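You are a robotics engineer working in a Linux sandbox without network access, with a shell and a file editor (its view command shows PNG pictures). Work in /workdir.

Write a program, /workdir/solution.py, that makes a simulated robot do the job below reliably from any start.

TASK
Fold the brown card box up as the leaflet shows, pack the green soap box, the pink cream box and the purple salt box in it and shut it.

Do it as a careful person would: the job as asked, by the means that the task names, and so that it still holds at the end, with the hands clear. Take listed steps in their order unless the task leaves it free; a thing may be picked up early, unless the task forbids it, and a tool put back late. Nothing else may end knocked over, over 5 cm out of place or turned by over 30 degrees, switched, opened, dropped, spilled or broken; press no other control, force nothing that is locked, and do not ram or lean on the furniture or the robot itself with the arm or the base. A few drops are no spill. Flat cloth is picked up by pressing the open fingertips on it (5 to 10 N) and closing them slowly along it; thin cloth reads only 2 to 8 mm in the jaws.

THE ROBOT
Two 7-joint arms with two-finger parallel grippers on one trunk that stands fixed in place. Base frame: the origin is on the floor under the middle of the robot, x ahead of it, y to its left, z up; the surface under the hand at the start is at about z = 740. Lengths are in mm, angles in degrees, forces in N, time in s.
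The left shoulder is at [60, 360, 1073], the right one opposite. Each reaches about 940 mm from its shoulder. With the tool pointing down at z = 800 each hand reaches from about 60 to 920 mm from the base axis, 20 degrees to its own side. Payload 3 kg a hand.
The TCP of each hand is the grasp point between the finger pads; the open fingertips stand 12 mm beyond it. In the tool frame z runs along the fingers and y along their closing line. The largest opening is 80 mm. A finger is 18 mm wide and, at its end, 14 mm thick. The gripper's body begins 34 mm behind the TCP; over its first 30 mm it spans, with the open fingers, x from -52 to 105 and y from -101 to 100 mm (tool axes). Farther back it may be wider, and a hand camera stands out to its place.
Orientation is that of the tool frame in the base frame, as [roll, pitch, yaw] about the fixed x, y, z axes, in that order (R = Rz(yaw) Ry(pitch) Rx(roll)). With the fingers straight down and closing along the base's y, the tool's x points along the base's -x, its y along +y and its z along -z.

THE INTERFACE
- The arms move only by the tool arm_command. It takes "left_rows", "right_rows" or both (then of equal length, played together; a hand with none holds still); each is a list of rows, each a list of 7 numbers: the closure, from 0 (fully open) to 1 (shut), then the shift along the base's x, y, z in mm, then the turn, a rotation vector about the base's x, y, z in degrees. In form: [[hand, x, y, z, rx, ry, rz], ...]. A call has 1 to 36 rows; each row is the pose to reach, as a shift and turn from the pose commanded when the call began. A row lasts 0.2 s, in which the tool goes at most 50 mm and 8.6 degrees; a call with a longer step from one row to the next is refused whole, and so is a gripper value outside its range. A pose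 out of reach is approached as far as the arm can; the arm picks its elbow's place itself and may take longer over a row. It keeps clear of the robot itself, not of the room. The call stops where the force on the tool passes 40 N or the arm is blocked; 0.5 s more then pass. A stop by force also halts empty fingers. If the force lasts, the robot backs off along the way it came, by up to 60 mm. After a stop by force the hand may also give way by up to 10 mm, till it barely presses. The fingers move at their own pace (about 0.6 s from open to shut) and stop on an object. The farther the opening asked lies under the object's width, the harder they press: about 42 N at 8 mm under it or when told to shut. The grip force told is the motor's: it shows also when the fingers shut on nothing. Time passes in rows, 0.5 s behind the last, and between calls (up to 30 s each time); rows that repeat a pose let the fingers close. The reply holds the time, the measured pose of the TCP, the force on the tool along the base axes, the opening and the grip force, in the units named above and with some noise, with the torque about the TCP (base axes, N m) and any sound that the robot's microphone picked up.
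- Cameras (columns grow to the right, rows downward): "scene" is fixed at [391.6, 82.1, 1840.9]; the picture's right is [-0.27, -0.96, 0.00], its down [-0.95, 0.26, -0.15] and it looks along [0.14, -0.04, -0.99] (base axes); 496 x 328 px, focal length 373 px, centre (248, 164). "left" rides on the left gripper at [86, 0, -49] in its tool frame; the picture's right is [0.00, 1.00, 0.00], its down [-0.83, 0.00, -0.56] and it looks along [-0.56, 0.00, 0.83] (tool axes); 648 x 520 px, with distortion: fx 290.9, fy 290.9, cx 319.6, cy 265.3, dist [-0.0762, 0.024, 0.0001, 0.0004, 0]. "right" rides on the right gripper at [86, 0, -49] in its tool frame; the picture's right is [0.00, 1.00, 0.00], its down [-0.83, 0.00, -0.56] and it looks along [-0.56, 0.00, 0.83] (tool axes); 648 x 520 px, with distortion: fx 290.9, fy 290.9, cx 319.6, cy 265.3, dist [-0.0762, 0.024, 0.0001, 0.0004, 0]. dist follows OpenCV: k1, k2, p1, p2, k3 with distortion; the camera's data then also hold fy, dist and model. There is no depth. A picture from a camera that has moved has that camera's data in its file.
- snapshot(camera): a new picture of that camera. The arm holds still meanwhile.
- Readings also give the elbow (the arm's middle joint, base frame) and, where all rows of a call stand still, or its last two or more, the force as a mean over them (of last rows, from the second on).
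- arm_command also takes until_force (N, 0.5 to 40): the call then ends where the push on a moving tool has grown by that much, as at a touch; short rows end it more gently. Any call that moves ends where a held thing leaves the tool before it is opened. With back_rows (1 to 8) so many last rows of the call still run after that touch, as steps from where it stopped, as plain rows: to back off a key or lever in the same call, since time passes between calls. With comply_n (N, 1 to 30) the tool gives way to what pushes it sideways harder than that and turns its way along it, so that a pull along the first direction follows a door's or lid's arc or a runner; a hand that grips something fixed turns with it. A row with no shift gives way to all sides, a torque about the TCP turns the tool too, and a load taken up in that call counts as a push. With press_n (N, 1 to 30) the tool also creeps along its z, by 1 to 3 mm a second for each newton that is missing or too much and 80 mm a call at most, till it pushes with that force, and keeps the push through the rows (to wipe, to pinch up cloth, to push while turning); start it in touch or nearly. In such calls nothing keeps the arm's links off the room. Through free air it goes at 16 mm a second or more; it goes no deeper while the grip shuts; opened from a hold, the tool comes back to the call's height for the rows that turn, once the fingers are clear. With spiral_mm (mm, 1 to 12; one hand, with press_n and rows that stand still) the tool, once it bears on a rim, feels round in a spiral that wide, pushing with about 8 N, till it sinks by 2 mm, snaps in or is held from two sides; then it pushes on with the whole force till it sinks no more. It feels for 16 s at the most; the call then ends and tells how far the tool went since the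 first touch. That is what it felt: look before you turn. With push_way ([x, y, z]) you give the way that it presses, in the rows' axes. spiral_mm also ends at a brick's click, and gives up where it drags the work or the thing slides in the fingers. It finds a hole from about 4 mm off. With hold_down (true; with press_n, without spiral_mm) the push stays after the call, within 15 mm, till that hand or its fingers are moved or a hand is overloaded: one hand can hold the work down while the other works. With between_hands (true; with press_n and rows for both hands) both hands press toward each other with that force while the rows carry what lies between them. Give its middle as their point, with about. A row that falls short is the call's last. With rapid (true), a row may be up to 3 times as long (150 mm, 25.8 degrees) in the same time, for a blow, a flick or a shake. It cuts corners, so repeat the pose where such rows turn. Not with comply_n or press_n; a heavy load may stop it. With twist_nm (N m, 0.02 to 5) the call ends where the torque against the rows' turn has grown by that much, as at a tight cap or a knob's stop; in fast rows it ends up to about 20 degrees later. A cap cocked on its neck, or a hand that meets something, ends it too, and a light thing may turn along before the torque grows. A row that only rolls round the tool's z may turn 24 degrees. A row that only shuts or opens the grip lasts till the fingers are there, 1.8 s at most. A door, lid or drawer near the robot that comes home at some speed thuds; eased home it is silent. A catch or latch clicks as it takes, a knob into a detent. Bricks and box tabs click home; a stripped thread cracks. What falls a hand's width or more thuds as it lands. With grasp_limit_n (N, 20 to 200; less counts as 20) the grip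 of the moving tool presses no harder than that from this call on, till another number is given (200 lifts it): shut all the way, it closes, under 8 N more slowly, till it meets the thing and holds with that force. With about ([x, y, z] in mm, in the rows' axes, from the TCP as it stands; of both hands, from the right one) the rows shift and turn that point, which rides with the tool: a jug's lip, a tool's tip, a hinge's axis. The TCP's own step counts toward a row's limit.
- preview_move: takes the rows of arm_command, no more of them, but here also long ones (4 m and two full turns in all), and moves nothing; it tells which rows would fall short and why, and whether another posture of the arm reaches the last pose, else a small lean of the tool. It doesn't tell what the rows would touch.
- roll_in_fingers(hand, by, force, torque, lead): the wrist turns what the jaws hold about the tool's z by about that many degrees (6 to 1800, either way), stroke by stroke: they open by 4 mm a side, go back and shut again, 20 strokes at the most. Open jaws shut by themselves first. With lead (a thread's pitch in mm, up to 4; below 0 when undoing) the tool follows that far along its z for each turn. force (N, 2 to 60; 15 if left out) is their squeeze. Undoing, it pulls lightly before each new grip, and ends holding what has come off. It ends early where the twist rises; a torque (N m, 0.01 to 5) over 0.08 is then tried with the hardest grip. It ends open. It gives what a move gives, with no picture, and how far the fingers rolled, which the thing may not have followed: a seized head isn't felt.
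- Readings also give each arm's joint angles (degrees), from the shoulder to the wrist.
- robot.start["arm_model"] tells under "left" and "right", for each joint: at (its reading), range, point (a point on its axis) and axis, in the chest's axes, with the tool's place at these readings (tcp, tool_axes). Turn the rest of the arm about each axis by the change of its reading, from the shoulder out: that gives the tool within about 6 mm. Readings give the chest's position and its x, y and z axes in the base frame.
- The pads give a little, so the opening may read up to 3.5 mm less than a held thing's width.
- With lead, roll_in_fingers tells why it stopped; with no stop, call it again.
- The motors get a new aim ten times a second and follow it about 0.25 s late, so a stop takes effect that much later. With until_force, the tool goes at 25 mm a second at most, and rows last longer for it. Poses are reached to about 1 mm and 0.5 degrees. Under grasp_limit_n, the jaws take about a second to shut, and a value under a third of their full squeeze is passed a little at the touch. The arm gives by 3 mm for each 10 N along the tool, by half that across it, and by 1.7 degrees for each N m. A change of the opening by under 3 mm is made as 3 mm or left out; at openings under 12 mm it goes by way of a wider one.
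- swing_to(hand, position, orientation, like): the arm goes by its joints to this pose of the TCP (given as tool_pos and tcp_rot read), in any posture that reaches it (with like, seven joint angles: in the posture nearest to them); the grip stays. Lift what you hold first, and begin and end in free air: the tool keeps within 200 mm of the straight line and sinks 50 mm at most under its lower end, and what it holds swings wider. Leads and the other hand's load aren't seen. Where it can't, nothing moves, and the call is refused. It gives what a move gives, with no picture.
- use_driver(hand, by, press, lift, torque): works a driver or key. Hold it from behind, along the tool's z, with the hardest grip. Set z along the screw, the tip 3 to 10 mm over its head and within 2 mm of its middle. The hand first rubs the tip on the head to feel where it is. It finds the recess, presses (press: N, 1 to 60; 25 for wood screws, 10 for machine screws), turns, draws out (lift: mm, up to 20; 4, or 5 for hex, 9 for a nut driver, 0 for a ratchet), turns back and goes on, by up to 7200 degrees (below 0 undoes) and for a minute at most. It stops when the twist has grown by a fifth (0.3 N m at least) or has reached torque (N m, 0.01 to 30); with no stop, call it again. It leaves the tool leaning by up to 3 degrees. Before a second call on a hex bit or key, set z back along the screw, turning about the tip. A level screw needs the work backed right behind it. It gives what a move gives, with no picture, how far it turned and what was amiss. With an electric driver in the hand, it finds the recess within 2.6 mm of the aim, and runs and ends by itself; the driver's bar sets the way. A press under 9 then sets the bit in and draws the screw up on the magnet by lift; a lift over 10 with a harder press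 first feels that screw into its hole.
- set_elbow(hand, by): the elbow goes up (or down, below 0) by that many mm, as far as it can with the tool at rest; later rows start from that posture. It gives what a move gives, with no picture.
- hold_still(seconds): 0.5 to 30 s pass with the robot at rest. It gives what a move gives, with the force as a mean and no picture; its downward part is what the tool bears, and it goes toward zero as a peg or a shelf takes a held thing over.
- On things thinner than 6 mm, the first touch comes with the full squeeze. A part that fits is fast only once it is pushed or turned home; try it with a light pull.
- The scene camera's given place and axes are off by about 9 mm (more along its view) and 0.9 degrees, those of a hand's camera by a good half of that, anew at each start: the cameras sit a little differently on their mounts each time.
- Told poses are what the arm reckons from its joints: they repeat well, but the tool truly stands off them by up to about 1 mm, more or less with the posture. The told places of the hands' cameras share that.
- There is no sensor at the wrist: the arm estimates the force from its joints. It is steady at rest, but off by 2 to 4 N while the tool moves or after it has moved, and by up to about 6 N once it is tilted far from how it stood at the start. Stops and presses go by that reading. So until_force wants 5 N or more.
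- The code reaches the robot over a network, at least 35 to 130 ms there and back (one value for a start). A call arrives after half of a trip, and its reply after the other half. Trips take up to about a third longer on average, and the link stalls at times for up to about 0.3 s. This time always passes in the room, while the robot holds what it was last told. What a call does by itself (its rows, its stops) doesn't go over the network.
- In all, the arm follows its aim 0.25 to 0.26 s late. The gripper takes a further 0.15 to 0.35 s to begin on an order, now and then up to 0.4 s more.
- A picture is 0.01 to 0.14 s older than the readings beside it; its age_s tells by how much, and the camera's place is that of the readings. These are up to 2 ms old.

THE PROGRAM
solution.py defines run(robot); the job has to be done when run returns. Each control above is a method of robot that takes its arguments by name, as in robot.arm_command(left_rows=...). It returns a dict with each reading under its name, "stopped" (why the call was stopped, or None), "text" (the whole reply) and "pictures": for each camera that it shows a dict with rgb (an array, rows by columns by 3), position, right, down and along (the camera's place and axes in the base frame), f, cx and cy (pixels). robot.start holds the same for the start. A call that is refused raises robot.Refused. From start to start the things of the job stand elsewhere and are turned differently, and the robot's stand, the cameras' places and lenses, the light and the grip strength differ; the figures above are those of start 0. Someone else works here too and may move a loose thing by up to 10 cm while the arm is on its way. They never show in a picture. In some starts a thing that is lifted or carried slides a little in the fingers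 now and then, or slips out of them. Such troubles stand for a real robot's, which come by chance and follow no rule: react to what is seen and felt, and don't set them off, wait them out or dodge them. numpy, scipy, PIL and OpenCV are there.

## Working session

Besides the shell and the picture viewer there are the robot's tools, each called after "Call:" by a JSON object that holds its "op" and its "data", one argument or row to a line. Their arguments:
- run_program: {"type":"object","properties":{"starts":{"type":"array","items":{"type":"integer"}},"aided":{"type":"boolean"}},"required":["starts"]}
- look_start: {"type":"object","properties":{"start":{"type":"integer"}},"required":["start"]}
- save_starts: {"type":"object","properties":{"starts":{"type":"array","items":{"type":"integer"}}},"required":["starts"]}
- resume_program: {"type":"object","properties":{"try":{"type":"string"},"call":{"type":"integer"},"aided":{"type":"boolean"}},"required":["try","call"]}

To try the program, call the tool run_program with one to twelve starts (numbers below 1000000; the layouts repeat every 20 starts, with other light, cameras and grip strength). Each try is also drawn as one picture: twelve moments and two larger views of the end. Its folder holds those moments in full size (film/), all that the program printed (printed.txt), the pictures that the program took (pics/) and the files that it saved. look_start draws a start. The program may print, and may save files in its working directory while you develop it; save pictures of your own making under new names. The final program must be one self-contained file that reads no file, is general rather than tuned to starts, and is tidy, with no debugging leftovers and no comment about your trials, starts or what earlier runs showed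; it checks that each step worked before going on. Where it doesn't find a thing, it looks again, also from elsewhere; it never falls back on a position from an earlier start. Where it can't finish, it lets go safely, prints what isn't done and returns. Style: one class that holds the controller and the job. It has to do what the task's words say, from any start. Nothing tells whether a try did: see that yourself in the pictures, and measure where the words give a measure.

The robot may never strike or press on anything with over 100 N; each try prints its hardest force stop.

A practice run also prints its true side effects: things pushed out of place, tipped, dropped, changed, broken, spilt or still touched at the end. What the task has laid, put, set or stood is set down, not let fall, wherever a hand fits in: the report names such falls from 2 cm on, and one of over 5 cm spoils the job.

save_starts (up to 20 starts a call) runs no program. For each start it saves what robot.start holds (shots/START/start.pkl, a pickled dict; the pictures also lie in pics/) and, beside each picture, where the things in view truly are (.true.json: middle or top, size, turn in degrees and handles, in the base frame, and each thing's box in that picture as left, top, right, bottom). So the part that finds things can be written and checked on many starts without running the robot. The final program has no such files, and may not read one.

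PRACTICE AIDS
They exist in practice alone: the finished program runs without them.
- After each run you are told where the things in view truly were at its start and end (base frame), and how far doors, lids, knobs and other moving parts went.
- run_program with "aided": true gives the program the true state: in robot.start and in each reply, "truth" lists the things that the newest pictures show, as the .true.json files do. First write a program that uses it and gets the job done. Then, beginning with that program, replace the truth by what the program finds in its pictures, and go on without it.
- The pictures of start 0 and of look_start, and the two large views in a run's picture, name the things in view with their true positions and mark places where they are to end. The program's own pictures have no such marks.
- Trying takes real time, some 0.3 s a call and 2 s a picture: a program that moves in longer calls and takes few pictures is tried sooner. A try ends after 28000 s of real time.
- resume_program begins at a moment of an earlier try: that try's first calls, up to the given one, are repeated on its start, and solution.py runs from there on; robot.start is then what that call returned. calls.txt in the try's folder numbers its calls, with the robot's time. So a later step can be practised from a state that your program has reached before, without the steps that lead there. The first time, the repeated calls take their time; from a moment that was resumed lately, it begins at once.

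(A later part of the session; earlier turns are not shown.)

```bash
cd /workdir; sed -n 420,640p src/e_job.py
```

```text
        """Carry the gripped carton to its place and set it down; if that fails, set it back where it was."""
        carton, (_, _, slot, heading) = self.cartons[kind], CARTONS[kind]

        def over_slot(z):
            return self.at((*slot, CARD + depth + z), (heading, 0, 0))

        try:
            self.go(RIGHT, self.over_carton(kind, depth + 15), self.over_carton(kind, depth + 70), step=25, carrying=True)
            self.go(RIGHT, over_slot(70), step=30, carrying=True)
            self.locate(LEFT)
            self.go(RIGHT, over_slot(70), over_slot(14), step=20, carrying=True)
            self.go(RIGHT, over_slot(-0.5), step=4, until_force=10)
            if self.tip(self.aim[RIGHT])[2] > CARD + depth + 12:
                raise RuntimeError("something is in its way")
            carton.place, carton.yaw = self.world(vec(*slot, CARD)), heading + self.box[2]
        except RuntimeError as trouble:
            print(f"{CARTONS[kind][0]}: {trouble}")
            self.go(RIGHT, self.risen(RIGHT, depth + 75))
            if abs(self.opening(RIGHT) - carton.size[1]) < 5:
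                self.go(RIGHT, self.over_carton(kind, depth + 75), self.over_carton(kind, depth + 25), step=30)
                self.go(RIGHT, self.over_carton(kind, depth), step=5, until_force=10)
        self.grip(RIGHT, carton.size[1] + 5, grasp_limit_n=200)
        self.go(RIGHT, self.shifted(RIGHT, (0, 0, 25)), self.risen(RIGHT, 110), step=25)
        self.locate(LEFT)

    # ------------------------------------------------------------------ shutting

    def place_tray(self, station):
        self.bring_to(station, RIGHT, "front")
        self.hold_lid()
        if self.slack(self.box[None], station)[0] < -15:
            raise RuntimeError("the box is not where there is room to shut it")

    def hold_lid(self):
        """Press the lid flat on the table, so that its wings and flap can be creased."""
        if self.holds(RIGHT, "lid"):
            return
        self.let_go()
        self.hover({RIGHT: ((0, -20, 170), HOLD_LID, 0, 76), LEFT: ((0, 340, 230), *LID_VIEW[1:])}, ["back"])
        self.go(RIGHT, *[self.at((0, y, z), HOLD_LID) for y, z in ((150, 130), (154, 50), (160, 22))], step=25)
        self.folds["back"] = 0.1
        self.bear_down(RIGHT, "lid", (0, 163), HOLD_LID)
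        if self.inspect(LEFT, LID_VIEW) > 20:
            raise RuntimeError("the box has been moved")

    def fold_wing(self, side):
        self.hold_lid()
        self.bending = [("wing", side)]
        if self.folds["wing", side] < 91:
            self.fold_up(LEFT, ("wing", side), (81.7 * side, 288), (side, 0), 51.3, (90, 21, 0), 21, 1, 165)
            self.folds["wing", side] = 96
            self.inspect(LEFT, LID_VIEW)
        self.expect(("wing", side), 88)

    def fold_flap(self):
        self.hold_lid()
        self.bending = ["flap"]
        if self.folds["flap"] < 48:
            self.go(LEFT, self.at((0, 385, 110), (135, 0, 0), gap=0))
            self.fold_up(LEFT, "flap", (0, 323), (0, 1), 48, UPRIGHT, 0, 1, 102)
            self.folds["flap"] = 56
            self.inspect(LEFT, LID_VIEW)
        self.expect("flap", 42)

    def on_flap(self, back, lid, flap, roll):
        """The right hand's waypoint with a finger on the flap's outside, for the given crease angles."""
        slope = back + lid + flap
        hinge = vec(91.5, 1.5) + 58.2 * vec(cos(back), sin(back)) + 173.3 * vec(cos(back + lid), sin(back + lid))
        hinge += 1.5 * vec(sin(slope), -cos(slope))
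        out, drop, finger = (48, 8, 40) if slope < 90 else (40, 0, 40) if slope < 180 - roll else (26, 0, 54)
        return self.at((0, *hinge + out * vec(cos(slope), sin(slope)) - (0, drop)), (180, 0, roll), finger, OPEN)

    def cupping(self, roll, y=93.5, z=45):
        """The left hand's waypoint with one finger behind the back wall and the other over the lid."""
        return self.at((0, y, z), (180, 0, roll), 40, OPEN)

    def swing_lid(self):
        """Get a finger onto the flap's outside, wherever the lid stands, and draw the lid over the tray."""
        back, lid, flap = max(self.folds["back"], 0), max(self.folds["lid"], 0), self.folds["flap"]
        y, z = self.tip(self.on_flap(back, lid, flap, 0), 40)[1:] + (14 * sin(back + lid + flap), 0)
        self.go(RIGHT, self.risen(RIGHT, z + 70), self.at((0, y, z + 70), UPRIGHT, 40, OPEN), self.at((0, y, z), UPRIGHT, 40))
        way = [(0, 0, 56, 0), (0, 0, 66, 0), (3, 10, 66, 0), (12, 18, 64, 0), (25, 28, 62, 0), (38, 38, 61, 0),
               (50, 47, 60, 0), (62, 55, 60, -10), (74, 62, 60, -20)]
        way = [angles for angles in way if back + lid < 10 or angles[0] + angles[1] > back + lid]
        self.go(RIGHT, *[self.on_flap(*angles) for angles in (*way, (84, 67, 62, -25))], step=12)
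        self.folds.update(back=86, lid=61, flap=86)

    def tuck_flap(self):
        """With the left hand round the back wall and lid, push the flap in and lower it behind the front wall."""
        def load():
            return self.reading["left_ft_force"][2] + self.reading["right_ft_force"][2]

        def lower(roll, *way):
            self.move([self.cupping(roll)], [self.on_flap(*angles, -25) for angles in way], step=6, turn=4)

        self.go(LEFT, self.cupping(20, 230, 130), self.cupping(44, 130, 60), self.cupping(44, 110, 45), step=30)
        self.go(LEFT, self.cupping(42), step=6)
        lower(38, (88, 68, 80))
        free = load()
        for flap in (109, 118, 127):
            lower(34, (90, 68, 92), (90, 68, flap))
            lower(22, (90, 73, flap), (90, 78, flap - 3))
            if load() - free < 12:
                return
        raise RuntimeError("the flap does not go in behind the front wall")

    def is_shut(self):
        self.hover({LEFT: ((0, 200, 170), (90, 0, 0)), RIGHT: ((0, -200, 170), (270, 0, 0))}, ["back", "lid"])
        return self.folds["back"] + self.folds["lid"] > 174

    def shut_lid(self):
        """Swing the lid over by its flap, tuck the flap in and press the lid home."""
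        self.let_go()
        if self.failures:
            self.go(RIGHT, self.risen(RIGHT, 290), self.at((0, -200, 290), (230, 0, 0)), roughly=True)
            self.folds["flap"] = 50
            if self.is_shut():
                return
        self.go(LEFT, *self.parked(LEFT))
        if not self.failures:
            self.hover({RIGHT: ((0, 250, 170), (200, 0, 0), 0, OPEN)}, ["back"])
        self.swing_lid()
        self.go(LEFT, self.at((0, 240, 170), (150, 0, 0), gap=OPEN))
        self.locate(LEFT, creases=["back", "lid"])
        self.expect("back", 70)
        self.tuck_flap()
        self.go(RIGHT, self.shifted(RIGHT, (0, -25, 8)), step=6)
        self.go(RIGHT, self.shifted(RIGHT, (0, -60, 30)))
        self.go(LEFT, self.cupping(17), self.cupping(12), self.cupping(12, z=42), step=3, turn=2)
        self.wait(5)
        self.go(LEFT, self.cupping(12, 100, 50), self.cupping(12, 130, 130), step=8)
        self.folds.update(back=89, lid=92, flap=88)
        if not self.is_shut():
            raise RuntimeError("the lid has sprung open")

    # ------------------------------------------------------------------ the job

    def survey(self):
        """Find the blank, learn how the hand cameras sit on their mounts, and map the table."""
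        def views_from(left, right):
            self.move([vec(*left[:2], self.table + left[2], *left[3:], 0, OPEN)],
                      [vec(*right[:2], self.table + right[2], *right[3:], 0, OPEN)])
            return [self.look(LEFT), self.look(RIGHT)]

        self.mounts = {camera: np.zeros(6) for camera in self.mounts}
        views = views_from((380, 300, 290, 180, -15), (380, -170, 290, 180, -15))
        if self.search(views, range(-90, 91, 4)) < 0.6:
            views = views_from((520, 360, 330, 180, -15), (520, -60, 330, 180, -15))
            self.search(views + [self.look("scene")], range(-180, 180, 4))
        x, y = min(self.box[0], 520), self.box[1]
        views += views_from((x, y + 220, 260, 90, -10), (x, y - 200, 260, 270, -10))
        views += views_from((x - 20, y + 200, 200, 180, -5), (x - 20, y - 170, 200, 180, -5))
        if self.fit(views, calibrate=True, spans=(16, 8, 4, 3)) < 300 or not all(self.agrees([view]) for view in views):
            raise RuntimeError("the blank is not seen alike from all sides")
        self.map_room(views)
        self.note_cartons(views)

    def steps(self):
        yield "find the blank", self.survey
        first = NEAR if self.box[2] > -15 else FAR
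        yield "raise the first side", partial(self.raise_side, first)
        yield "bring the blank within reach", partial(self.place_blank, first)
        yield "raise the second side", partial(self.raise_side, -first)
        yield "fold the far front ear", partial(self.fold_front_ear, FAR)
        yield "fold the near front ear", partial(self.fold_front_ear, NEAR)
        yield "lift the front wall", self.lift_front
        yield "roll the front wall in and lock it", self.fold_front
        yield "fold the near back ear", partial(self.fold_back_ear, NEAR)
        yield "fold the far back ear", partial(self.fold_back_ear, FAR)
        yield "fold the back wall", self.fold_back_wall
        for kind, (name, *_) in CARTONS.items():
            yield f"pack the {name}", partial(self.pack, kind)
        yield "lay the lid out", partial(self.place_tray, WING_STATION)
        yield "fold the near wing", partial(self.fold_wing, NEAR)
        yield "bring the lid within reach", partial(self.place_tray, LID_STATION)
        yield "fold the far wing", partial(self.fold_wing, FAR)
        yield "fold the flap", self.fold_flap
        yield "shut the lid", self.shut_lid

    def attempt(self, name, step):
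        self.bending = []
        for failures in range(5):
            self.failures = failures
            try:
                step()
                return True
            except (RuntimeError, self.robot.Refused) as trouble:
                print(f"Trouble trying to {name}: {trouble}.")
                self.withdraw()
        return False

    def withdraw(self):
        """Lift both hands clear, the working one first."""
        for hand in sorted(self.aim, key=lambda hand: bool(self.hold) and self.hold.hand == hand):
            with suppress(RuntimeError, self.robot.Refused):
                self.lift_off(hand)
                self.untwist(hand)

    def run(self):
        steps = self.steps()
        for name, step in steps:
            if not self.attempt(name, step):
                print("Not done:", ", ".join([name, *[later for later, _ in steps]]) + ".")
                break
        else:
            print("The box is folded, packed and shut.")
        with suppress(RuntimeError, self.robot.Refused):
            self.move(self.parked(LEFT), self.parked(RIGHT))


def run(robot):
    BoxPacker(robot).run()
```

```bash
cd /workdir; cat src/c_vision.py src/d_room.py
```

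```text
    # ------------------------------------------------------------------ pictures

    def view_of(self, camera, picture):
        """Class every pixel by its colour against the table's, which cancels the camera's cast."""
        light = np.log(cv2.GaussianBlur(picture["rgb"].astype(np.float32), (0, 0), 0.8) + 4)
        red, green, blue = np.moveaxis(light, 2, 0)
        warm, tint = red - blue, green - (red + blue) / 2
        if camera not in self.cast:
            bluest = (warm < np.percentile(warm, 8) + 0.1) & (green > 3.7)
            self.cast[camera] = np.median(warm[bluest]), np.median(tint[bluest])
        warm, tint = warm - self.cast[camera][0], tint - self.cast[camera][1]
        classes = np.select(
            [(warm < 0.15) & (np.abs(tint) < 0.08), (warm > 0.56) & (np.abs(tint - 0.04) < 0.1),
             (tint > 0.085) & (warm < 0.55), (tint < -0.09) & (warm > 0.42),
             (tint < -0.09) & (warm < 0.33)], [TABLE, BROWN, GREEN, PINK, PURPLE], OTHER).astype(np.uint8)
        return SimpleNamespace(
            camera=camera, warm=warm, light=light.mean(2), classes=classes, position=vec(*picture["position"]),
            axes=np.array([picture[axis] for axis in ("right", "down", "along")], float),
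            focal=vec(picture["f"], picture.get("fy", picture["f"])), centre=vec(picture["cx"], picture["cy"]),
            distortion=picture.get("dist", (0, 0, 0, 0, 0)))

    def look(self, camera):
        return self.view_of(camera, self.robot.snapshot(camera=camera)["pictures"][camera])

    def eye(self, view):
        """The camera's position and axes, corrected for how it sits on its mount."""
        mount = self.mounts[view.camera]
        turn = Rotation.from_rotvec(mount[3:], degrees=True).as_matrix()
        return view.position + mount[:3] @ view.axes, turn @ view.axes

    def project(self, view, points):
        """Pixels of base-frame points; what is out of the lens's range goes far outside the picture."""
        position, axes = self.eye(view)
        local = (points - position) @ axes.T
        depth = np.maximum(local[..., 2], np.hypot(local[..., 0], local[..., 1]) / 2.5 + 1e-6)
        x, y = local[..., 0] / depth, local[..., 1] / depth
        k1, k2, p1, p2, k3 = view.distortion
        r2 = np.minimum(x * x + y * y, 2.6)
        radial = 1 + r2 * (k1 + r2 * (k2 + r2 * k3))
        bent = (x * radial + 2 * p1 * x * y + p2 * (r2 + 2 * x * x), y * radial + 2 * p2 * x * y + p1 * (r2 + 2 * y * y))
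        return np.stack(bent, -1) * view.focal + view.centre

    @staticmethod
    def sample(image, pixels, smooth=False):
        pixels = pixels.astype(np.float32)
        return cv2.remap(image, pixels[..., 0], pixels[..., 1], cv2.INTER_LINEAR if smooth else cv2.INTER_NEAREST)

    def from_above(self, view):
        """The view's classes on the top-down map."""
        cells = MAP_CORNER + CELL * np.moveaxis(np.indices(MAP_SHAPE), 0, -1)
        return self.sample(view.classes, self.project(view, np.dstack([cells, np.full(MAP_SHAPE, self.table)])))

    @staticmethod
    def match(evidence, shapes_at, yaws, around=None):
        """Best (x, y, yaw) and score of a pattern on a map; shapes_at(yaw) lists weighted polygons."""
        half, best = 110, (-np.inf, None)
        padded = cv2.copyMakeBorder(evidence.astype(np.float32), half, half, half, half, cv2.BORDER_CONSTANT)
        cells = MAP_CORNER + CELL * np.moveaxis(np.indices(MAP_SHAPE), 0, -1)
        barred = False if around is None else np.linalg.norm(cells - around[:2], axis=2) > 160
        for yaw in yaws:
            pattern = np.zeros((2 * half + 1,) * 2, np.float32)
            for polygon, weight in shapes_at(yaw):
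                corners = np.round(polygon[:, 1::-1] / CELL + half).astype(np.int32)
                cv2.fillPoly(pattern, [corners], max(weight, 0) or weight)
            score = np.where(barred, -np.inf, cv2.matchTemplate(padded, pattern, cv2.TM_CCORR) / np.abs(pattern).sum())
            cell = np.unravel_index(score.argmax(), MAP_SHAPE)
            if score[cell] > best[0]:
                best = score[cell], vec(*cells[cell], yaw)
        return best[1], best[0]

    # ------------------------------------------------------------------ the box in pictures

    def world(self, points):
        return spin(self.box[2]).apply(points) + (*self.box[:2], self.table)

    def local(self, points):
        return spin(-self.box[2]).apply(points - vec(*self.box[:2], self.table))

    def placements(self):
        """For each panel, the turn and shift that take it from the flat blank to its place in the box frame."""
        placed = {None: (np.eye(3), np.zeros(3))}
        for name, (parent, point, axis, _) in PANELS.items():
            turn = Rotation.from_rotvec(vec(*axis, 0) * self.folds[name], degrees=True).as_matrix()
            point, (outer_turn, outer_shift) = vec(*point, CARD / 2), placed[parent]
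            placed[name] = outer_turn @ turn, outer_turn @ (point - turn @ point) + outer_shift
        return placed

    def rim(self):
        """Points along all panel edges in the box frame, with each one's edge direction and panel normal."""
        placed, parts = self.placements(), []
        for name, (points, directions) in self.rim_points.items():
            turn, shift = placed[name]
            parts.append((points @ turn.T + shift, directions @ turn.T, np.tile(turn[:, 2], (len(points), 1))))
        return [np.concatenate(part) for part in zip(*parts)]

    @staticmethod
    def along_outline(outline):
        corners = np.c_[outline, np.full(len(outline), CARD / 2)]
        points, directions = [], []
        for start, end in zip(corners, np.roll(corners, -1, 0)):
            length = np.linalg.norm(end - start)
            for way in np.linspace(3, length - 3, int(length / 6)) if length > 12 else ():
                points.append(start + (end - start) * way / length)
                directions.append((end - start) / length)
        return np.array(points), np.array(directions)

    def silhouette(self, view):
        """Mask of the pixels that the box covers, as it is believed to stand."""
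        mask, placed = np.zeros(view.classes.shape, np.uint8), self.placements()
        for name, (_, _, _, outline) in PANELS.items():
            turn, shift = placed[name]
            corners = np.array(outline)
            dense = np.linspace(corners, np.roll(corners, -1, 0), 8, endpoint=False).transpose(1, 0, 2).reshape(-1, 2)
            for face in (0, CARD):
                pixels = self.project(view, self.world(np.c_[dense, np.full(len(dense), face)] @ turn.T + shift))
                cv2.fillPoly(mask, [np.round(pixels * 8).astype(np.int32)], 1, shift=3)
        return mask

    def edges(self, view, span):
        """Pair rim points on the silhouette with the card-to-table edge found within span pixels."""
        points, directions, normals = self.rim()
        pixels = self.project(view, self.world(points))
        tangent = self.project(view, self.world(points + directions)) - pixels
        length = np.linalg.norm(tangent, axis=1, keepdims=True)
        across = tangent[:, ::-1] * (1, -1) / np.maximum(length, 1e-6)
        lift = self.project(view, self.world(points + normals * CARD / 2)) - pixels
        index = np.tile(np.arange(len(points)), 2)
        outward = np.concatenate([across, -across])
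        face = np.sign((lift[index] * outward).sum(1, keepdims=True))
        start = pixels[index] + face * lift[index]
        covered = self.sample(self.silhouette(view), start[:, None] + outward[:, None] * vec(2, 4, 7)[:, None])
        steps = np.arange(-span - 4, span + 4.1, 0.5)
        lines = start[:, None] + outward[:, None] * steps[:, None]
        warm, classes = self.sample(view.warm, lines, smooth=True), self.sample(view.classes, lines)
        inner, outer = warm[:, 1:-15], warm[:, 15:-1]
        level = (inner + outer) / 2
        crossing = ((classes[:, 1:-15] == BROWN) & (classes[:, 15:-1] == TABLE)
                    & (warm[:, 8:-8] >= level) & (warm[:, 9:-7] < level))
        nearest = np.where(crossing, np.abs(steps[8:-8]), np.inf).argmin(1)
        row = np.arange(len(index))
        before, after = warm[row, nearest + 8], warm[row, nearest + 9]
        offset = steps[nearest + 8] + 0.5 * (before - level[row, nearest]) / np.maximum(before - after, 1e-6)
        keep = crossing.any(1) & ~covered.any(1) & (length[index, 0] > 0.15)
        return index[keep], face[keep] * CARD / 2, (start + outward * offset[:, None])[keep], outward[keep]

    def fit(self, views, creases=(), calibrate=False, spans=(14, 7, 3)):
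        """Lay the box's outline on its edges in the views; gives the number of edge points that agree.

        The box's pose and the named creases are free; with calibrate also the cameras' mounts.
        """
        cameras = sorted({view.camera for view in views}) if calibrate else []
        guess = vec(*self.box, *[self.folds[name] for name in creases],
                    *[value for camera in cameras for value in self.mounts[camera]])
        prior = np.r_[guess[:3 + len(creases)], np.zeros(6 * len(cameras))]
        spread = vec(20, 20, 8, *[10] * len(creases), *[4, 4, 4, 0.5, 0.5, 0.5] * len(cameras))

        def adopt(values):
            self.box = values[:3].copy()
            self.folds.update(zip(creases, values[3:]))
            self.mounts.update(zip(cameras, values[3 + len(creases):].reshape(-1, 6).copy()))

        def misses(values):
            adopt(values)
            points, _, normals = self.rim()
            return np.concatenate([
                ((self.project(view, self.world(points[index] + face * normals[index])) - found) * outward).sum(1)
                for view, (index, face, found, outward) in zip(views, pairs)])

        def residuals(values):
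            miss = misses(values) / (span / 4)
            return np.r_[np.sign(miss) * np.sqrt(np.log1p(miss ** 2)), (values - prior) / spread]

        for span in spans:
            pairs = [self.edges(view, span) for view in views]
            if sum(len(pair[0]) for pair in pairs) < 15:
                return 0
            guess = least_squares(residuals, guess, x_scale=np.minimum(spread, 1), max_nfev=15).x
            agreeing = int((np.abs(misses(guess)) < 1.2).sum())
        return agreeing

    def search(self, views, yaws, around=None):
        """Find the box roughly, without a good guess, by matching its shadow on the table from the first view."""
        maps = np.array([self.from_above(view) for view in views])
        evidence = np.sign((maps == BROWN).sum(0) - (maps == TABLE).sum(0))
        placed, eye = self.placements(), self.eye(views[0])[0] - (*self.box[:2], self.table)
        panels = [np.c_[outline, np.full(len(outline), CARD)] @ placed[name][0].T + placed[name][1]
                  for name, (_, _, _, outline) in PANELS.items()]

        def shapes_at(yaw):
            turned = [spin(yaw).apply(panel) for panel in panels]
            shadows = [eye + (p - eye) * eye[2] / np.maximum(eye[2] - p[:, 2:], 0.3 * eye[2]) for p in turned]
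            margins = [(p + 25 * vec(cos(a), sin(a), 0), -1) for p in shadows for a in range(0, 360, 45)]
            return margins + [(p, 1) for p in shadows]

        self.box, score = self.match(evidence, shapes_at, yaws, around)
        return score

    def over_table(self, view):
        """Mask of the pixels that look at the table top; the floor beyond it is as brown as card."""
        rows, columns = np.indices(view.classes.shape)[:, ::4, ::4]
        ground = self.on_level(view, np.dstack([columns, rows]), self.table)
        mask = (self.inside_table(ground) > 0).astype(np.uint8)
        return cv2.resize(mask, view.classes.shape[::-1], interpolation=cv2.INTER_NEAREST)

    def on_level(self, view, pixels, height):
        """Where the rays through the pixels meet a level plane."""
        position, axes = self.eye(view)
        bent = flat = (pixels - view.centre) / view.focal
        for _ in range(3):
            r2 = (flat ** 2).sum(-1, keepdims=True)
            flat = bent / (1 + r2 * (view.distortion[0] + r2 * view.distortion[1]))
        rays = flat @ axes[:2] + axes[2]
        return position + rays * (height - position[2]) / np.minimum(rays[..., 2:], -0.01)

    def gauge(self, views, creases):
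        """Find creases that stand far from their expected angles by trying the silhouette on the views."""
        evidence = []
        for view in views:  # card apart from the box, as drawn on the leaflet, does not count
            card = (view.classes == BROWN) & self.over_table(view)
            _, labels = cv2.connectedComponents(card)
            shares = np.bincount(labels[(card & self.silhouette(view)) > 0], minlength=labels.max() + 1)
            evidence.append((shares > 0.1 * shares.max())[labels] - 3.0 * (view.classes == TABLE))
        for name in creases:
            expected, scores = self.folds[name], {}
            for angle in (expected, *range(-30, 121, 10)):
                self.folds[name] = angle
                scores[angle] = sum(seen[self.silhouette(view) > 0].sum() for view, seen in zip(views, evidence))
                scores[angle] -= 100 * (angle != expected) + 4 * abs(angle - expected)
            self.folds[name] = max(scores, key=scores.get)

    def agrees(self, views):
        """Whether the views show card, and no bare table, where the box is believed to be."""
        seen = np.concatenate([view.classes[cv2.erode(self.silhouette(view), np.ones((7, 7))) > 0] for view in views])
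        return (seen == TABLE).sum() < 0.015 * (seen == BROWN).sum()

    def locate(self, *cameras, creases=()):
        """Update the box's pose and the named creases from new pictures; gives how far the box has moved."""
        views, creases = [self.look(camera) for camera in cameras], list(dict.fromkeys([*self.bending, *creases]))
        box, folds = self.box.copy(), dict(self.folds)
        for effort in range(3):
            self.box, self.folds = box.copy(), dict(folds)
            if effort:
                wider = [self.look("scene")] * (effort - 1) + views
                self.search(wider, box[2] + np.arange(-48, 49, 3), around=box)
                self.fit(wider, spans=(16, 8))
            self.fit(views)
            self.gauge(views, creases)
            if self.fit(views, creases, spans=(10, 5, 3)) >= 25 and self.agrees(views):
                return np.linalg.norm((self.box - box) * (1, 1, 2))
        self.box, self.folds = box, folds
        raise RuntimeError("the box is not seen where it was")

    # ------------------------------------------------------------------ the room and the cartons

    def map_room(self, views):
        """Find the table's outline and the leaflet's foot from where bare table is seen."""
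        cells = MAP_CORNER + CELL * np.moveaxis(np.indices(MAP_SHAPE), 0, -1)
        maps = np.array([self.from_above(view) for view in views])
        bare = cv2.morphologyEx((maps == TABLE).any(0).astype(np.uint8), cv2.MORPH_OPEN, np.ones((3, 3)))
        clear = bare | (maps > BROWN).any(0)
        for _, _, _, outline in PANELS.values():
            corners = (self.world(np.c_[outline, np.zeros(len(outline))])[:, :2] - MAP_CORNER) / CELL
            cv2.fillPoly(clear, [np.round(corners[:, ::-1]).astype(np.int32)], 1)
        clear = cv2.morphologyEx(clear, cv2.MORPH_CLOSE, np.ones((3, 3)))
        _, labels, stats, _ = cv2.connectedComponentsWithStats(clear)
        self.table_edges = ConvexHull(cells[(labels == 1 + stats[1:, cv2.CC_STAT_AREA].argmax()) & (bare > 0)]).equations

        def shapes_at(yaw):
            half = LEAFLET_WIDTH / 2
            return [(spin(yaw).apply([(-m, -half - m, 0), (-m, half + m, 0), (60, half + m, 0), (60, -half - m, 0)]), weight)
                    for m, weight in ((40, -1), (0, 1))]

        leaflet, score = self.match(1.0 - 2 * clear, shapes_at, range(-40, 41, 2))
        self.leaflet = leaflet if score > 0.6 else None

    def inside_table(self, points):
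        return -(points[..., :2] @ self.table_edges[:, :2].T + self.table_edges[:, 2]).max(-1)

    def find_carton(self, view, kind):
        """Fit the carton's block, lying on one of its long faces, to its outline in the view; None if not seen."""
        colour = cv2.morphologyEx((view.classes == kind).astype(np.uint8), cv2.MORPH_OPEN, np.ones((3, 3)))
        count, labels, stats, _ = cv2.connectedComponentsWithStats(
            cv2.morphologyEx(colour * self.over_table(view), cv2.MORPH_CLOSE, np.ones((13, 13))))
        if count < 2 or stats[1:, cv2.CC_STAT_AREA].max() < 120:
            return None
        blob = (labels == 1 + stats[1:, cv2.CC_STAT_AREA].argmax()).astype(np.uint8)
        pale = (view.classes == OTHER) & (view.light > np.median(view.light[blob > 0]))
        pale = cv2.morphologyEx(pale.astype(np.uint8), cv2.MORPH_OPEN, np.ones((3, 3)))
        for _ in range(int(blob.sum() ** 0.5 / 2)):  # glare and white print belong to the carton
            blob |= cv2.dilate(blob, np.ones((5, 5))) & pale
        pixels = np.argwhere(blob)[:, ::-1]
        directions = vec(cos(np.arange(0, 360, 7.5)), sin(np.arange(0, 360, 7.5)))
        extent = (pixels @ directions).max(0)
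        middle = self.on_level(view, pixels.mean(0), self.table + 14)
        floor = self.table + CARD * (np.abs(self.local(middle)[:2]).max() < 85)
        corners = np.indices((2, 2, 2)).reshape(3, -1).T - vec(0.5, 0.5, 0)

        def misses(values, size):
            outline = self.project(view, spin(values[2]).apply(corners * size) + (*values[:2], floor))
            return np.r_[(outline @ directions).max(0) + values[3] - extent, 3 * values[3]]

        length, width, height = CARTONS[kind][1]
        cost, values, size = min(
            ((fit.cost * doubt, tuple(fit.x), size)
             for size, doubt in (((length, width, height), 1), ((length, height, width), 2)) for yaw in (0, 60, 120)
             for fit in [least_squares(misses, (*middle[:2], yaw, 0), loss="soft_l1", max_nfev=25, args=(size,))]))
        return SimpleNamespace(place=vec(*values[:2], floor), yaw=values[2], size=vec(*size), misfit=cost / len(extent))

    def note_cartons(self, views):
        """Keep the best sighting of each carton; gives the kinds that were seen."""
        seen = {}
        for kind in CARTONS:
            sightings = [carton for view in views if (carton := self.find_carton(view, kind))]
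            if sightings:
                seen[kind] = min(sightings, key=lambda carton: carton.misfit)
        self.cartons.update(seen)
        return list(seen)

    # ------------------------------------------------------------------ where to work

    def clearance(self, points, cartons):
        """Distance from base-frame points to the leaflet and to the cartons."""
        def in_frame(origin, yaw):
            return np.moveaxis((points - origin) @ spin(yaw).as_matrix(), -1, 0)

        gaps = [np.full(points.shape[:-1], np.inf)]
        if self.leaflet is not None:
            depth, along, height = in_frame((*self.leaflet[:2], self.table), self.leaflet[2])
            gaps.append(np.maximum(np.abs(along) - LEAFLET_WIDTH / 2, height * sin(LEAFLET_LEAN) - depth * cos(LEAFLET_LEAN)))
        for carton in cartons:
            x, y, z = in_frame(carton.place, carton.yaw)
            gaps.append(np.max([np.abs(x) - carton.size[0] / 2, np.abs(y) - carton.size[1] / 2, z - carton.size[2]], 0))
        return np.min(gaps, 0)

    def slack(self, boxes, station):
        """For each pose of the box, the least room that it leaves for the station's work and on the way there."""
        def placed(points, poses=boxes):
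            turns = Rotation.from_euler("z", poses[:, 2:], degrees=True).as_matrix()
            return points @ turns.transpose(0, 2, 1) + np.c_[poses[:, :2], np.full(len(poses), self.table)][:, None]

        loose = [carton for carton in self.cartons.values() if carton.place[2] == self.table]
        outline = self.rim()[0][::4] * (1, 1, 0)
        room = [self.inside_table(placed(station.supported)).min(1), self.clearance(placed(outline), loose).min(1)]
        for share in (0.33, 0.67):
            room.append(self.clearance(placed(outline, self.box + share * (boxes - self.box)), loose).min(1) + 15)
        for hand, point, angles in station.hands:
            room.append(self.clearance(placed(point + attitude(angles).apply(HAND)), loose).min(1))
            tip, flange = np.moveaxis(placed(point + attitude(angles).apply([(0, 0, 0), (0, 0, -219)])), 1, 0)
            axis, outward = (tip - flange) / 219, (flange - SHOULDERS[hand]) * (1, 1, 0)
            outward -= axis * (outward * axis).sum(1, keepdims=True)
            wrist = flange - 88 * outward / np.linalg.norm(outward, axis=1, keepdims=True)
            span = np.linalg.norm(wrist - SHOULDERS[hand], axis=1)
            room += [span - 230, 705 - span]
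        return np.min(room, 0)

    def plan(self, station):
        """The pose to take the box to for a stage; None if it is well enough where it is."""
        low, high = station.yaws
        grid = np.meshgrid(np.arange(380, 700, 12), np.arange(-260, 310, 20), np.arange(low, high + 1, 5))
        boxes = np.vstack([self.box, np.reshape(grid, (3, -1)).T])
        away = (boxes - station.best) * (1, 1, 6)
        cost = 0.05 * np.linalg.norm(away, axis=1) - np.minimum(self.slack(boxes, station), 28)
        if low - 3 <= self.box[2] <= high + 3 and cost[0] < cost.min() + 8:
            return None
        return boxes[1 + cost[1:].argmin()]
```

```bash
cd /workdir; cat dev/harness.py dev/x4.py dev/mk.py tools/lid.py; ls runs | tail -20; ls runs/059*
```

```text
# ======================= dev harness
import json, pickle, sys, traceback, time
SHORT={'left side':('side',-1),'right side':('side',1),'left front ear':('front ear',-1),'right front ear':('front ear',1),'left back ear':('back ear',-1),'right back ear':('back ear',1),'front wall':'front','wall top':'top','inner wall':'inner','back wall':'back','lid':'lid','left lid wing':('wing',-1),'right lid wing':('wing',1),'lid flap':'flap'}
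def sh(k): return k if isinstance(k,str) else ''.join(w[0] for w in k[0].split())+'NF'[k[1]>0]
def log(*a): open('log.txt','a').write(' '.join(map(str,a))+'\n')
fm=lambda v,d=0:','.join(f'{x:.{d}f}' for x in v)
class Proxy:
    def __init__(s,r): s._r=r; s.n=0; s.start=r.start; s.Refused=r.Refused; s.T={}; s.seen={}; s.p=None; s.fresh=set(); s.t=r.start['t']
    def __getattr__(s,k):
        def f(**a):
            s.n+=1; o=getattr(s._r,k)(**a); p=s.p; s.fresh=set(); ch=''; s.t=o.get('t',s.t)
            for t in o.get('truth') or []:
                n=t['name']; s.T[n]=t; s.fresh.add(n); q=SHORT.get(n.replace('brown card box ',''))
                if q and abs(t['now']-s.seen.get(n,0))>1.4: s.seen[n]=t['now']; ch+=f" {sh(q)}={t['now']:.0f}"
                elif 'size' in t and 'centre' in t and 'yaw' in t:
                    v=np.r_[t['centre'],t['yaw'],t['tilt']]
                    if np.abs(v-s.seen.get(n,0)).max()>1.4: s.seen[n]=v; ch+=f" {n.split()[0]}@{fm(v)}"
            fr=sys._getframe(1)
            while fr.f_code.co_name in ('move','go','grip','wait','look','<listcomp>'): fr=fr.f_back
            m=f"{s.n} [{s.t:.0f}] {fr.f_code.co_name}:{fr.f_lineno}"
            if k=='snapshot': m+=' snap '+a['camera']
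            else:
                for h in (LEFT,RIGHT):
                    F=spin(-p.box[2]).apply(o[h+'_ft_force'])
                    if h+'_rows' in a or np.linalg.norm(F)>8:
                        tip=p.local(vec(*o[h+'_tool_pos'])+Rotation.from_euler('xyz',o[h+'_tcp_rot'],degrees=True).apply((0,0,12)))
                        m+=f" {h[0].upper()} {fm(tip,1)} F{fm(F)} g{o[h+'_finger_gap']:.1f}"
                open('joints.txt','a').write(json.dumps([s.n,o['left_joint angles'],o['right_joint angles']])+'\n')
                ex=[l for l in o['text'].split('\n') if l.strip() and not l.replace('left','right').startswith(('t:','chest','right_tool','right_tcp','right_ft','right_mean','right_wrist','right_finger_gap','right_grip_f','right_joint','right_elbow','right joints','stops so'))]
                ch+=' '+' | '.join('TOUCH' if 'as was asked' in l else l[:230] for l in ex)
            log(m+ch); return o
        return f
class Dev(BoxPacker):
    def state(s): return pickle.loads(pickle.dumps({**{k:v for k,v in s.__dict__.items() if k not in('robot','reading','rim_points','marks','skip')},'n':s.robot.n,'t':s.robot.t,'sig':s.reading['left_tool_pos']+s.reading['right_tool_pos']}))
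    def truth_err(s):
        T,fresh=s.robot.T,s.robot.fresh
        if 'brown card box' not in fresh: return ''
        b=T['brown card box']; A=[(0,0)]; B=[b['centre'][:2]]
        for k,q in {'left side':(-86.5,0),'right side':(86.5,0),'front wall':(0,-91.5),'back wall':(0,91.5)}.items():
            if 'brown card box '+k in fresh: A.append(q); B.append(T['brown card box '+k]['pivot'][:2])
        A=vec(*A)@[1,1j]; B=vec(*B)@[1,1j]
        z=((B-B.mean())*np.conj(A-A.mean())).sum()+8000*np.exp(1j*np.radians(b['yaw'])); z/=abs(z); o=B.mean()-z*A.mean()
        s.true=vec(o.real,o.imag,np.degrees(np.angle(z))); e=s.box-s.true; e[:2]=spin(-s.box[2]).apply([*e[:2],0])[:2]
        return 'err '+fm(e,1)
    def tf(s): return {q:s.robot.T['brown card box '+n]['now'] for n,q in SHORT.items() if 'brown card box '+n in s.robot.T}
    def locate(s,*c,creases=()):
        st=s.state(); r='LOST'; t=time.process_time()
        try: r=super().locate(*c,creases=creases); return r
        finally:
            e=s.truth_err(); tf=s.tf()
            log('   LOCATE',r if r=='LOST' else f'moved {r:.1f}',fm(s.box,1),e,*[f"{sh(k)} {s.folds[k]:.0f}/{tf.get(k,999):.0f}" for k in dict.fromkeys([*s.bending,*creases])],f'{time.process_time()-t:.1f}s')
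            pickle.dump(dict(st=st,cams=c,creases=creases,true=s.__dict__.get('true') if e else None,tf=tf,end=s.robot.n),open('looks.pkl','ab'))
    def find_carton(s,v,kind):
        c=super().find_carton(v,kind); t=s.robot.T.get(CARTONS[kind][0])
        if sys._getframe(1).f_code.co_name=='seek':
            log('   CARTON',kind,c and f"{fm(c.place)} local {fm(s.local(c.place),1)} yaw {c.yaw:.0f} h{c.size[2]:.0f} mis {c.misfit:.2f}",c and t and f"err {fm(c.place[:2]-t['centre'][:2],1)} {(c.yaw-t['yaw']+90)%180-90:.1f}")
            pickle.dump(dict(st=s.state(),kind=kind,true=t,end=s.robot.n),open('cartons.pkl','ab'))
        return c
    def plan(s,st):
        p=super().plan(st); log('   PLAN',p,f'slack {s.slack((s.box if p is None else p)[None],st)[0]:.0f}'); return p
    def survey(s):
        super().survey(); log('   SURVEY',fm(s.box,1),s.truth_err(),'leaflet',s.leaflet,{k:fm(v,1) for k,v in s.mounts.items()},{k:fm(c.place) for k,c in s.cartons.items()})
    def withdraw(s):
        log('   TROUBLE',sys.exc_info()[1]); s.troubles=s.__dict__.get('troubles',0)+1
        if s.troubles>MAXT: raise SystemExit
        super().withdraw()
    def attempt(s,name,step):
        if s.skip and name!=s.skip: return True
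        s.skip=None
        if name==UNTIL: raise SystemExit
        s.marks[name]=s.state(); pickle.dump(s.marks,open('marks.pkl','wb')); log('---',name,f'(call {s.robot.n})')
        return super().attempt(name,step)
def run(robot):
    r=Proxy(robot); p=Dev(r); r.p=p; p.marks={}; p.skip=None
    if RESUME:
        sig=vec(*robot.start['left_tool_pos'],*robot.start['right_tool_pos'])
        name,st=min(((n,pickle.loads(bytes.fromhex(h))) for n,h in RESUME),key=lambda x:np.abs(sig-x[1]['sig']).sum())
        r.n=st.pop('n'); st.pop('t'); st.pop('sig'); st.pop('troubles',0); p.__dict__.update(st); p.skip=name; p.wait(0.5)
    try: p.run()
    except SystemExit: print('dev stop')
    except Exception: print(traceback.format_exc()[-700:]); log(traceback.format_exc())
    if r.T:
        try:
            for c in (LEFT,RIGHT): r.snapshot(camera=c)
        except Exception: pass
        log('END',*[f'{sh(k)}={v:.0f}' for k,v in p.tf().items()])

_init=Dev.attempt
def attempt(s,name,step):
    if name=='shut the lid': s.robot.start={**s.robot.start,'right_joint angles':[14.6,-12.9,7.3,136.5,1.9,56.3,20.6],'left_joint angles':[6.4,2.4,3.0,125.5,-0.2,52.1,9.6]}
    return _init(s,name,step)
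Dev.attempt=attempt
_tf=Dev.tuck_flap
def tuck_flap(s):
    _tf(s) if s.failures else _bad(s)
def _bad(s):
    _of=s.on_flap
    s.on_flap=lambda b,l,f,r:_of(b,l,90 if f>100 else f,r)
    try: _tf(s)
    finally: del s.on_flap
    log('BAD went in'); raise RuntimeError('test')
Dev.tuck_flap=tuck_flap
"mk.py final | dev [until=STEP] [maxt=N] [RUN:markprefix[:as step] ...]"
import sys,glob,pickle
src=''.join(open(f).read() for f in sorted(glob.glob('/workdir/src/?_*.py')))
if sys.argv[1]=='dev':
    res=[]; o=dict(until=None,maxt='4',exp=None)
    for a in sys.argv[2:]:
        if '=' in a: k,v=a.split('='); o[k]=v; continue
        r,m,*z=a.split(':'); run=sorted(glob.glob(f'/workdir/runs/{r}' if 'start' in r else f'/workdir/runs/{r}*'))[-1]; M=pickle.load(open(run+'/marks.pkl','rb'))
        name=[k for k in M if m in k][0]; res.append((z[0] if z else name,pickle.dumps(M[name]).hex())); print('resume',run.split('/')[-1],M[name]['n'],name)
    src+=open('/workdir/dev/harness.py').read()+f"RESUME={res!r}\nUNTIL={o['until']!r}\nMAXT={o['maxt']}\n"
    if o['exp']: src+=open(f"/workdir/dev/{o['exp']}.py").read()
open('/workdir/solution.py','w').write(src); compile(src,'s','exec')
"lid.py RUN..: true back/lid/flap and the flap's edge through the closing"
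import sys,glob,re,numpy as np
c=lambda a:np.cos(np.radians(a)); s=lambda a:np.sin(np.radians(a))
for r in sys.argv[1:]:
  for f in sorted(glob.glob(f'/workdir/runs/{r}*/log.txt')):
    cur={}; o=f.split('/')[-2][-2:]; on=0; k=0
    for l in open(f):
        if l.startswith('--- shut'): on=1
        if 'LOCATE' in l:
            if on==1 and 'lid' in l: on=2; o+=' e'+re.search(r'err \S+?,(\S+?),',l)[1]+' '+' '.join(re.findall(r'-?\d+/-?\d+',l))
            continue
        for a,v in re.findall(r' (\w+)=(-?\d+)',l): cur[a]=int(v)
        if on==2 and 'shut_lid' in l:
            k+=1
            if 2<=k<=5:
                b,d,p=cur['back'],cur['lid'],cur['flap']; y=91.5+58.2*c(b)+173.3*c(b+d)+48.7*c(b+d+p); z=1.5+58.2*s(b)+173.3*s(b+d)+48.7*s(b+d+p)
                R=re.search(r'R \S+?,(\S+?),(\S+) F\S+?,(\S+) ',l); L=re.search(r'L \S+ F\S+?,(\S+) ',l)
                o+=f" | {b},{d},{p} ({y:.0f},{z:.0f})"+(f" L{L[1]}" if k>3 else '')
    if on==2: print(o)
052_start77
052_start79
053_start79
054_start60
055_start63
056_start56
056_start60
056_start63
056_start68
056_start77
056_start79
056_start81
056_start87
056_start89
056_start90
056_start93
056_start94
057_start93
058_start79
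059_start79
calls.txt
film
film.png
joints.txt
log.txt
looks.pkl
marks.pkl
pics
printed.txt
solution.py
```

```bash
cd /workdir; sed -n '/--- shut/,$p' runs/059_start79/log.txt | cut -c1-210; cat runs/059_start79/printed.txt | tail -5; echo; sed -n '/--- shut/,$p' runs/056_start60/log.txt | cut -c1-200
```

```text
--- shut the lid (call 312)
313 [491] lift_off:627 R 1.6,164.6,4.4 F-1,-3,18 g75.6 
314 [492] lift_off:628 R 1.1,164.5,22.3 F-0,0,2 g75.6 
315 [493] lift_off:629 R 0.5,164.0,129.7 F-2,1,0 g75.6 
316 [495] shut_lid:1144 L 10.5,501.9,217.8 F-1,-0,-1 g79.6 
317 [498] hover:639 R 0.2,233.1,162.1 F-2,1,-0 g79.6 right hand out of reach, approached as far as the arm can: row 10 (row 10: joint 1 at its end (1 is at the shoulder); short by 9.0 mm and 6.0 degrees)
318 [502] untwist:228 R -76.7,-323.5,218.0 F-1,2,0 g79.6 
319 [504] untwist:230 
320 [508] hover:639 R -0.3,249.6,170.8 F-2,2,2 g79.6 
321 [508] locate:479 snap right green@407,-97,754,96,0 purple@473,-89,754,6,0 sF=90
   LOCATE moved 0.9 441.8,-119.5,5.9 err 1.8,1.3,0.0 back 0/0 0.2s
322 [511] swing_lid:1106 R -0.6,321.3,35.4 F-2,1,2 g79.6 
323 [519] swing_lid:1110 R -0.5,21.9,231.8 F-0,2,4 g79.6 brown@440,-125,741,7,0 green@406,-102,754,97,0 purple@472,-93,754,7,0 flap=91 lid=12 back=77 beN=89 
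324 [523] swing_lid:1110 R 0.1,-125.4,108.8 F-1,-0,3 g79.6 brown@437,-120,741,6,0 green@404,-97,754,96,0 purple@470,-89,754,6,0 flap=80 lid=57 back=90 
325 [525] shut_lid:1148 L 0.2,240.1,169.7 F-1,-2,-1 g79.6 flap=77 lid=59 
326 [525] locate:479 snap left sN=90
   LOCATE moved 3.7 438.7,-121.2,6.4 err 1.6,-1.1,0.2 back 87/88 lid 60/59 0.2s
327 [528] tuck_flap:1121 L 0.5,81.2,72.1 F-2,-1,-2 g79.6 back=87 flap=75 lid=61 
328 [529] tuck_flap:1122 L 0.9,64.9,71.5 F-2,0,-1 g80.0 back=90 lid=57 flap=79 
329 [531] lower:1119 L 0.1,62.5,69.4 F-2,-1,-1 g79.6 R -0.2,-129.4,86.7 F-2,-1,3 g79.4 brown@435,-121,741,6,0 green@402,-97,754,96,0 purple@468,-89,754,6,0 lid=64 flap=85 
330 [532] lower:1119 L 0.4,61.6,67.6 F-0,1,0 g79.6 R -0.2,-129.2,78.6 F-1,-0,3 g79.4 lid=67 flap=88 
331 [534] lower:1119 L 0.6,57.9,59.5 F-2,2,-2 g79.8 R -0.1,-134.1,49.1 F-3,-2,5 g79.2 flap=55 back=88 lid=86 
BAD went in
   TROUBLE test
332 [535] lift_off:628 L 0.5,58.3,84.1 F-2,3,-2 g80.0 brown@436,-115,753,6,8 green@402,-93,769,96,8 purple@468,-85,769,6,8 
333 [536] lift_off:629 L 0.3,56.6,129.4 F-2,-3,-1 g79.6 brown@434,-103,741,6,0 green@401,-84,754,96,0 purple@466,-72,754,6,0 lid=80 flap=59 
334 [537] lift_off:628 R -0.2,-133.1,72.8 F-1,3,2 g79.6 lid=72 flap=61 back=86 
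335 [538] lift_off:629 R 0.5,-133.6,130.2 F-0,1,1 g79.6 lid=59 back=83 
336 [541] untwist:228 R -75.2,-323.2,218.5 F-1,1,2 g79.6 
337 [544] untwist:230 
338 [546] shut_lid:1140 R -0.5,-199.7,290.2 F-1,-0,1 g79.6 
339 [550] hover:639 L 0.7,199.8,169.7 F-3,-2,-2 g79.6 R 0.2,-199.5,170.5 F-2,2,3 g79.6 lid=47 back=49 
340 [550] locate:479 snap left
341 [550] locate:479 snap right pink@447,-144,754,7,0 top=88 front=90
   LOCATE moved 21.4 435.4,-100.0,6.4 err 1.6,2.2,0.2 back 51/49 lid 46/47 0.4s
342 [554] shut_lid:1144 L 19.4,480.9,217.9 F-2,-0,-0 g79.6 
343 [558] swing_lid:1106 R -0.5,40.0,242.0 F-0,2,3 g79.6 
344 [563] swing_lid:1110 R -0.1,-124.4,108.6 F-2,3,2 g79.6 back=47 
345 [565] shut_lid:1148 L 1.4,239.1,169.3 F-2,-1,-1 g79.6 
346 [565] locate:479 snap left
   LOCATE moved 1.7 434.5,-98.7,6.2 err 0.9,3.6,0.0 back 51/47 lid 44/46 0.2s
   TROUBLE the crease stands at only 51 degrees
347 [566] lift_off:628 L 0.7,238.3,194.2 F-1,-1,-1 g79.6 
348 [568] lift_off:629 L 0.7,238.3,194.3 F-1,-1,-1 g79.6 
349 [569] lift_off:628 R 1.2,-126.3,132.9 F-2,1,1 g79.6 
350 [570] lift_off:629 R 1.2,-126.2,132.9 F-2,1,1 g79.6 
351 [573] shut_lid:1140 R -0.0,-199.5,290.7 F-2,3,2 g79.6 
352 [575] hover:639 L 0.4,199.7,169.4 F-2,0,-1 g79.6 R -0.1,-199.3,170.4 F-3,2,2 g79.6 
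353 [575] locate:479 snap left
354 [575] locate:479 snap right
   LOCATE moved 1.6 435.6,-99.6,6.5 err 1.9,2.5,0.3 back 50/47 lid 45/46 0.4s
355 [578] shut_lid:1144 L 18.9,481.0,217.7 F-0,-2,-1 g79.6 
356 [583] swing_lid:1106 R 0.1,51.7,244.1 F-0,2,3 g79.6 
357 [587] swing_lid:1110 R 0.5,-124.9,108.2 F-1,-1,1 g79.6 
358 [590] shut_lid:1148 L 0.6,241.2,169.3 F-2,-1,-1 g79.6 
359 [590] locate:479 snap left
   LOCATE moved 1.1 434.7,-99.2,6.3 err 1.1,3.1,0.1 back 50/47 lid 45/46 0.2s
   TROUBLE the crease stands at only 50 degrees
360 [592] lift_off:628 L 0.7,240.0,194.7 F-2,-2,-1 g79.6 
361 [593] lift_off:629 L 0.7,240.0,194.7 F-2,-2,-1 g79.6 
362 [594] lift_off:628 R 1.2,-125.7,133.2 F0,1,2 g79.6 
363 [595] lift_off:629 R 1.2,-125.6,133.1 F0,1,2 g79.6 
364 [598] shut_lid:1140 R 0.2,-199.2,290.4 F-0,0,1 g79.6 
365 [600] hover:639 L 0.4,199.7,169.8 F-1,-0,-0 g79.6 R -0.1,-199.1,170.8 F-1,-0,3 g79.6 
366 [600] locate:479 snap left
367 [600] locate:479 snap right
   LOCATE moved 1.1 435.5,-99.8,6.4 err 1.8,2.4,0.2 back 50/47 lid 44/46 0.3s
368 [603] shut_lid:1144 L 18.1,481.4,216.8 F-1,-1,-2 g79.6 
369 [608] swing_lid:1106 R 0.2,53.5,244.3 F-0,2,5 g79.6 
370 [612] swing_lid:1110 R -0.4,-125.0,108.0 F-1,2,1 g79.6 
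371 [614] shut_lid:1148 L 0.4,240.1,170.0 F-1,-1,-2 g79.6 
372 [614] locate:479 snap left
   LOCATE moved 1.5 434.4,-98.9,6.2 err 0.8,3.4,0.0 back 51/47 lid 44/46 0.2s
   TROUBLE the crease stands at only 51 degrees
373 [614] run:1323 snap left
374 [614] run:1323 snap right inner=92 feN=90
END sN=90 sF=90 feN=90 beN=88 beF=89 front=90 top=88 inner=92 back=47 lid=46 wN=100 wF=99 flap=60
Trouble trying to shut the lid: test.
Trouble trying to shut the lid: the crease stands at only 51 degrees.
Trouble trying to shut the lid: the crease stands at only 50 degrees.
Trouble trying to shut the lid: the crease stands at only 51 degrees.
dev stop

--- shut the lid (call 316)
317 [494] lift_off:624 R 0.8,162.4,3.1 F-3,-2,20 g75.5 
318 [495] lift_off:625 R -1.8,160.9,17.4 F1,1,-2 g75.5 
319 [496] lift_off:626 R -1.2,160.7,129.4 F1,1,-1 g75.5 
320 [498] shut_lid:1099 L -142.7,519.4,217.7 F-0,-1,-2 g79.9 R -1.2,161.0,129.2 F1,2,0 g75.5 
321 [501] hover:636 R 0.4,250.0,169.5 F-1,1,-3 g79.6 
322 [501] locate:476 snap right
   LOCATE moved 2.0 549.7,-137.7,0.8 err -0.4,0.7,-0.3 back -0/0 0.2s
323 [503] shut_lid:1101 R 0.9,324.3,32.5 F-1,2,-1 g79.6 
324 [505] shut_lid:1104 R 0.5,289.4,82.1 F-1,2,-3 g79.6 flap=67 back=11 
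325 [508] shut_lid:1104 R 0.4,193.8,200.8 F-1,2,-2 g79.6 brown@550,-144,741,1,0 green@518,-115,754,-89,0 pink@560,-182,754,-179,0 purple@587,-112,754,1,0 flap=69 lid=4 back=41 
326 [512] shut_lid:1104 R 0.4,32.0,234.9 F-2,3,0 g79.6 flap=90 lid=11 back=74 
327 [516] shut_lid:1104 R 0.5,-125.2,107.4 F-4,2,0 g79.6 flap=84 lid=62 
328 [518] shut_lid:1106 L 0.1,239.5,169.1 F-2,-4,1 g79.9 green@518,-113,754,-89,0 flap=79 lid=64 
329 [518] locate:476 snap left
   LOCATE moved 6.1 551.5,-143.5,0.7 err 1.1,-0.7,-0.1 back 84/74 lid 64/64 0.2s
330 [522] shut_lid:1109 L 0.3,81.3,72.4 F-3,-2,3 g79.9 brown@550,-142,741,1,0 purple@587,-110,754,1,0 back=84 
331 [523] shut_lid:1110 L 0.9,64.2,72.6 F-2,1,2 g79.9 brown@551,-144,741,1,0 purple@587,-112,754,1,0 back=88 lid=59 flap=88 
332 [524] shut_lid:1112 L -0.2,61.5,69.8 F-1,-2,2 g79.9 R 0.2,-129.9,86.2 F-3,-1,-1 g79.6 green@519,-115,754,-89,0 lid=66 flap=86 
333 [525] shut_lid:1112 L -0.1,60.9,67.2 F-3,1,1 g79.9 R -0.1,-123.7,75.8 F-1,-2,-2 g79.2 pink@561,-184,754,-179,0 back=87 lid=70 flap=99 
334 [527] shut_lid:1112 L -0.2,56.5,59.9 F-2,-0,3 g79.9 R 0.5,-129.7,45.8 F-0,-0,-2 g79.2 lid=82 flap=96 
335 [529] shut_lid:1113 R 0.6,-154.0,54.4 F-2,2,-3 g79.6 brown@551,-146,741,1,0 flap=93 
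336 [530] shut_lid:1114 R -0.1,-213.8,83.5 F0,3,-2 g79.6 
337 [532] shut_lid:1115 L 0.0,54.2,49.9 F-0,-2,1 g79.9 lid=94 flap=86 
338 [537] shut_lid:1116 
339 [540] shut_lid:1117 L 0.4,91.1,137.7 F-3,-3,0 g79.9 
340 [544] hover:636 L -0.7,200.4,169.4 F0,-3,-0 g79.9 R 0.0,-199.1,168.8 F-0,1,-3 g79.6 
341 [544] locate:476 snap left
342 [544] locate:476 snap right
   LOCATE moved 3.2 552.1,-146.6,0.9 err 0.8,-1.0,-0.1 back 88/88 lid 107/94 0.4s
343 [547] run:1194 L -144.4,528.5,216.7 F-3,-2,-1 g79.9 R -156.7,-327.9,216.9 F1,1,-1 g79.6 small@502,-850,759,-90,0 
344 [547] run:1284 snap left
345 [547] run:1284 snap right
END sN=90 sF=90 feN=90 feF=90 beN=90 beF=90 front=90 top=87 inner=92 back=88 lid=94 wN=99 wF=99 flap=86
```

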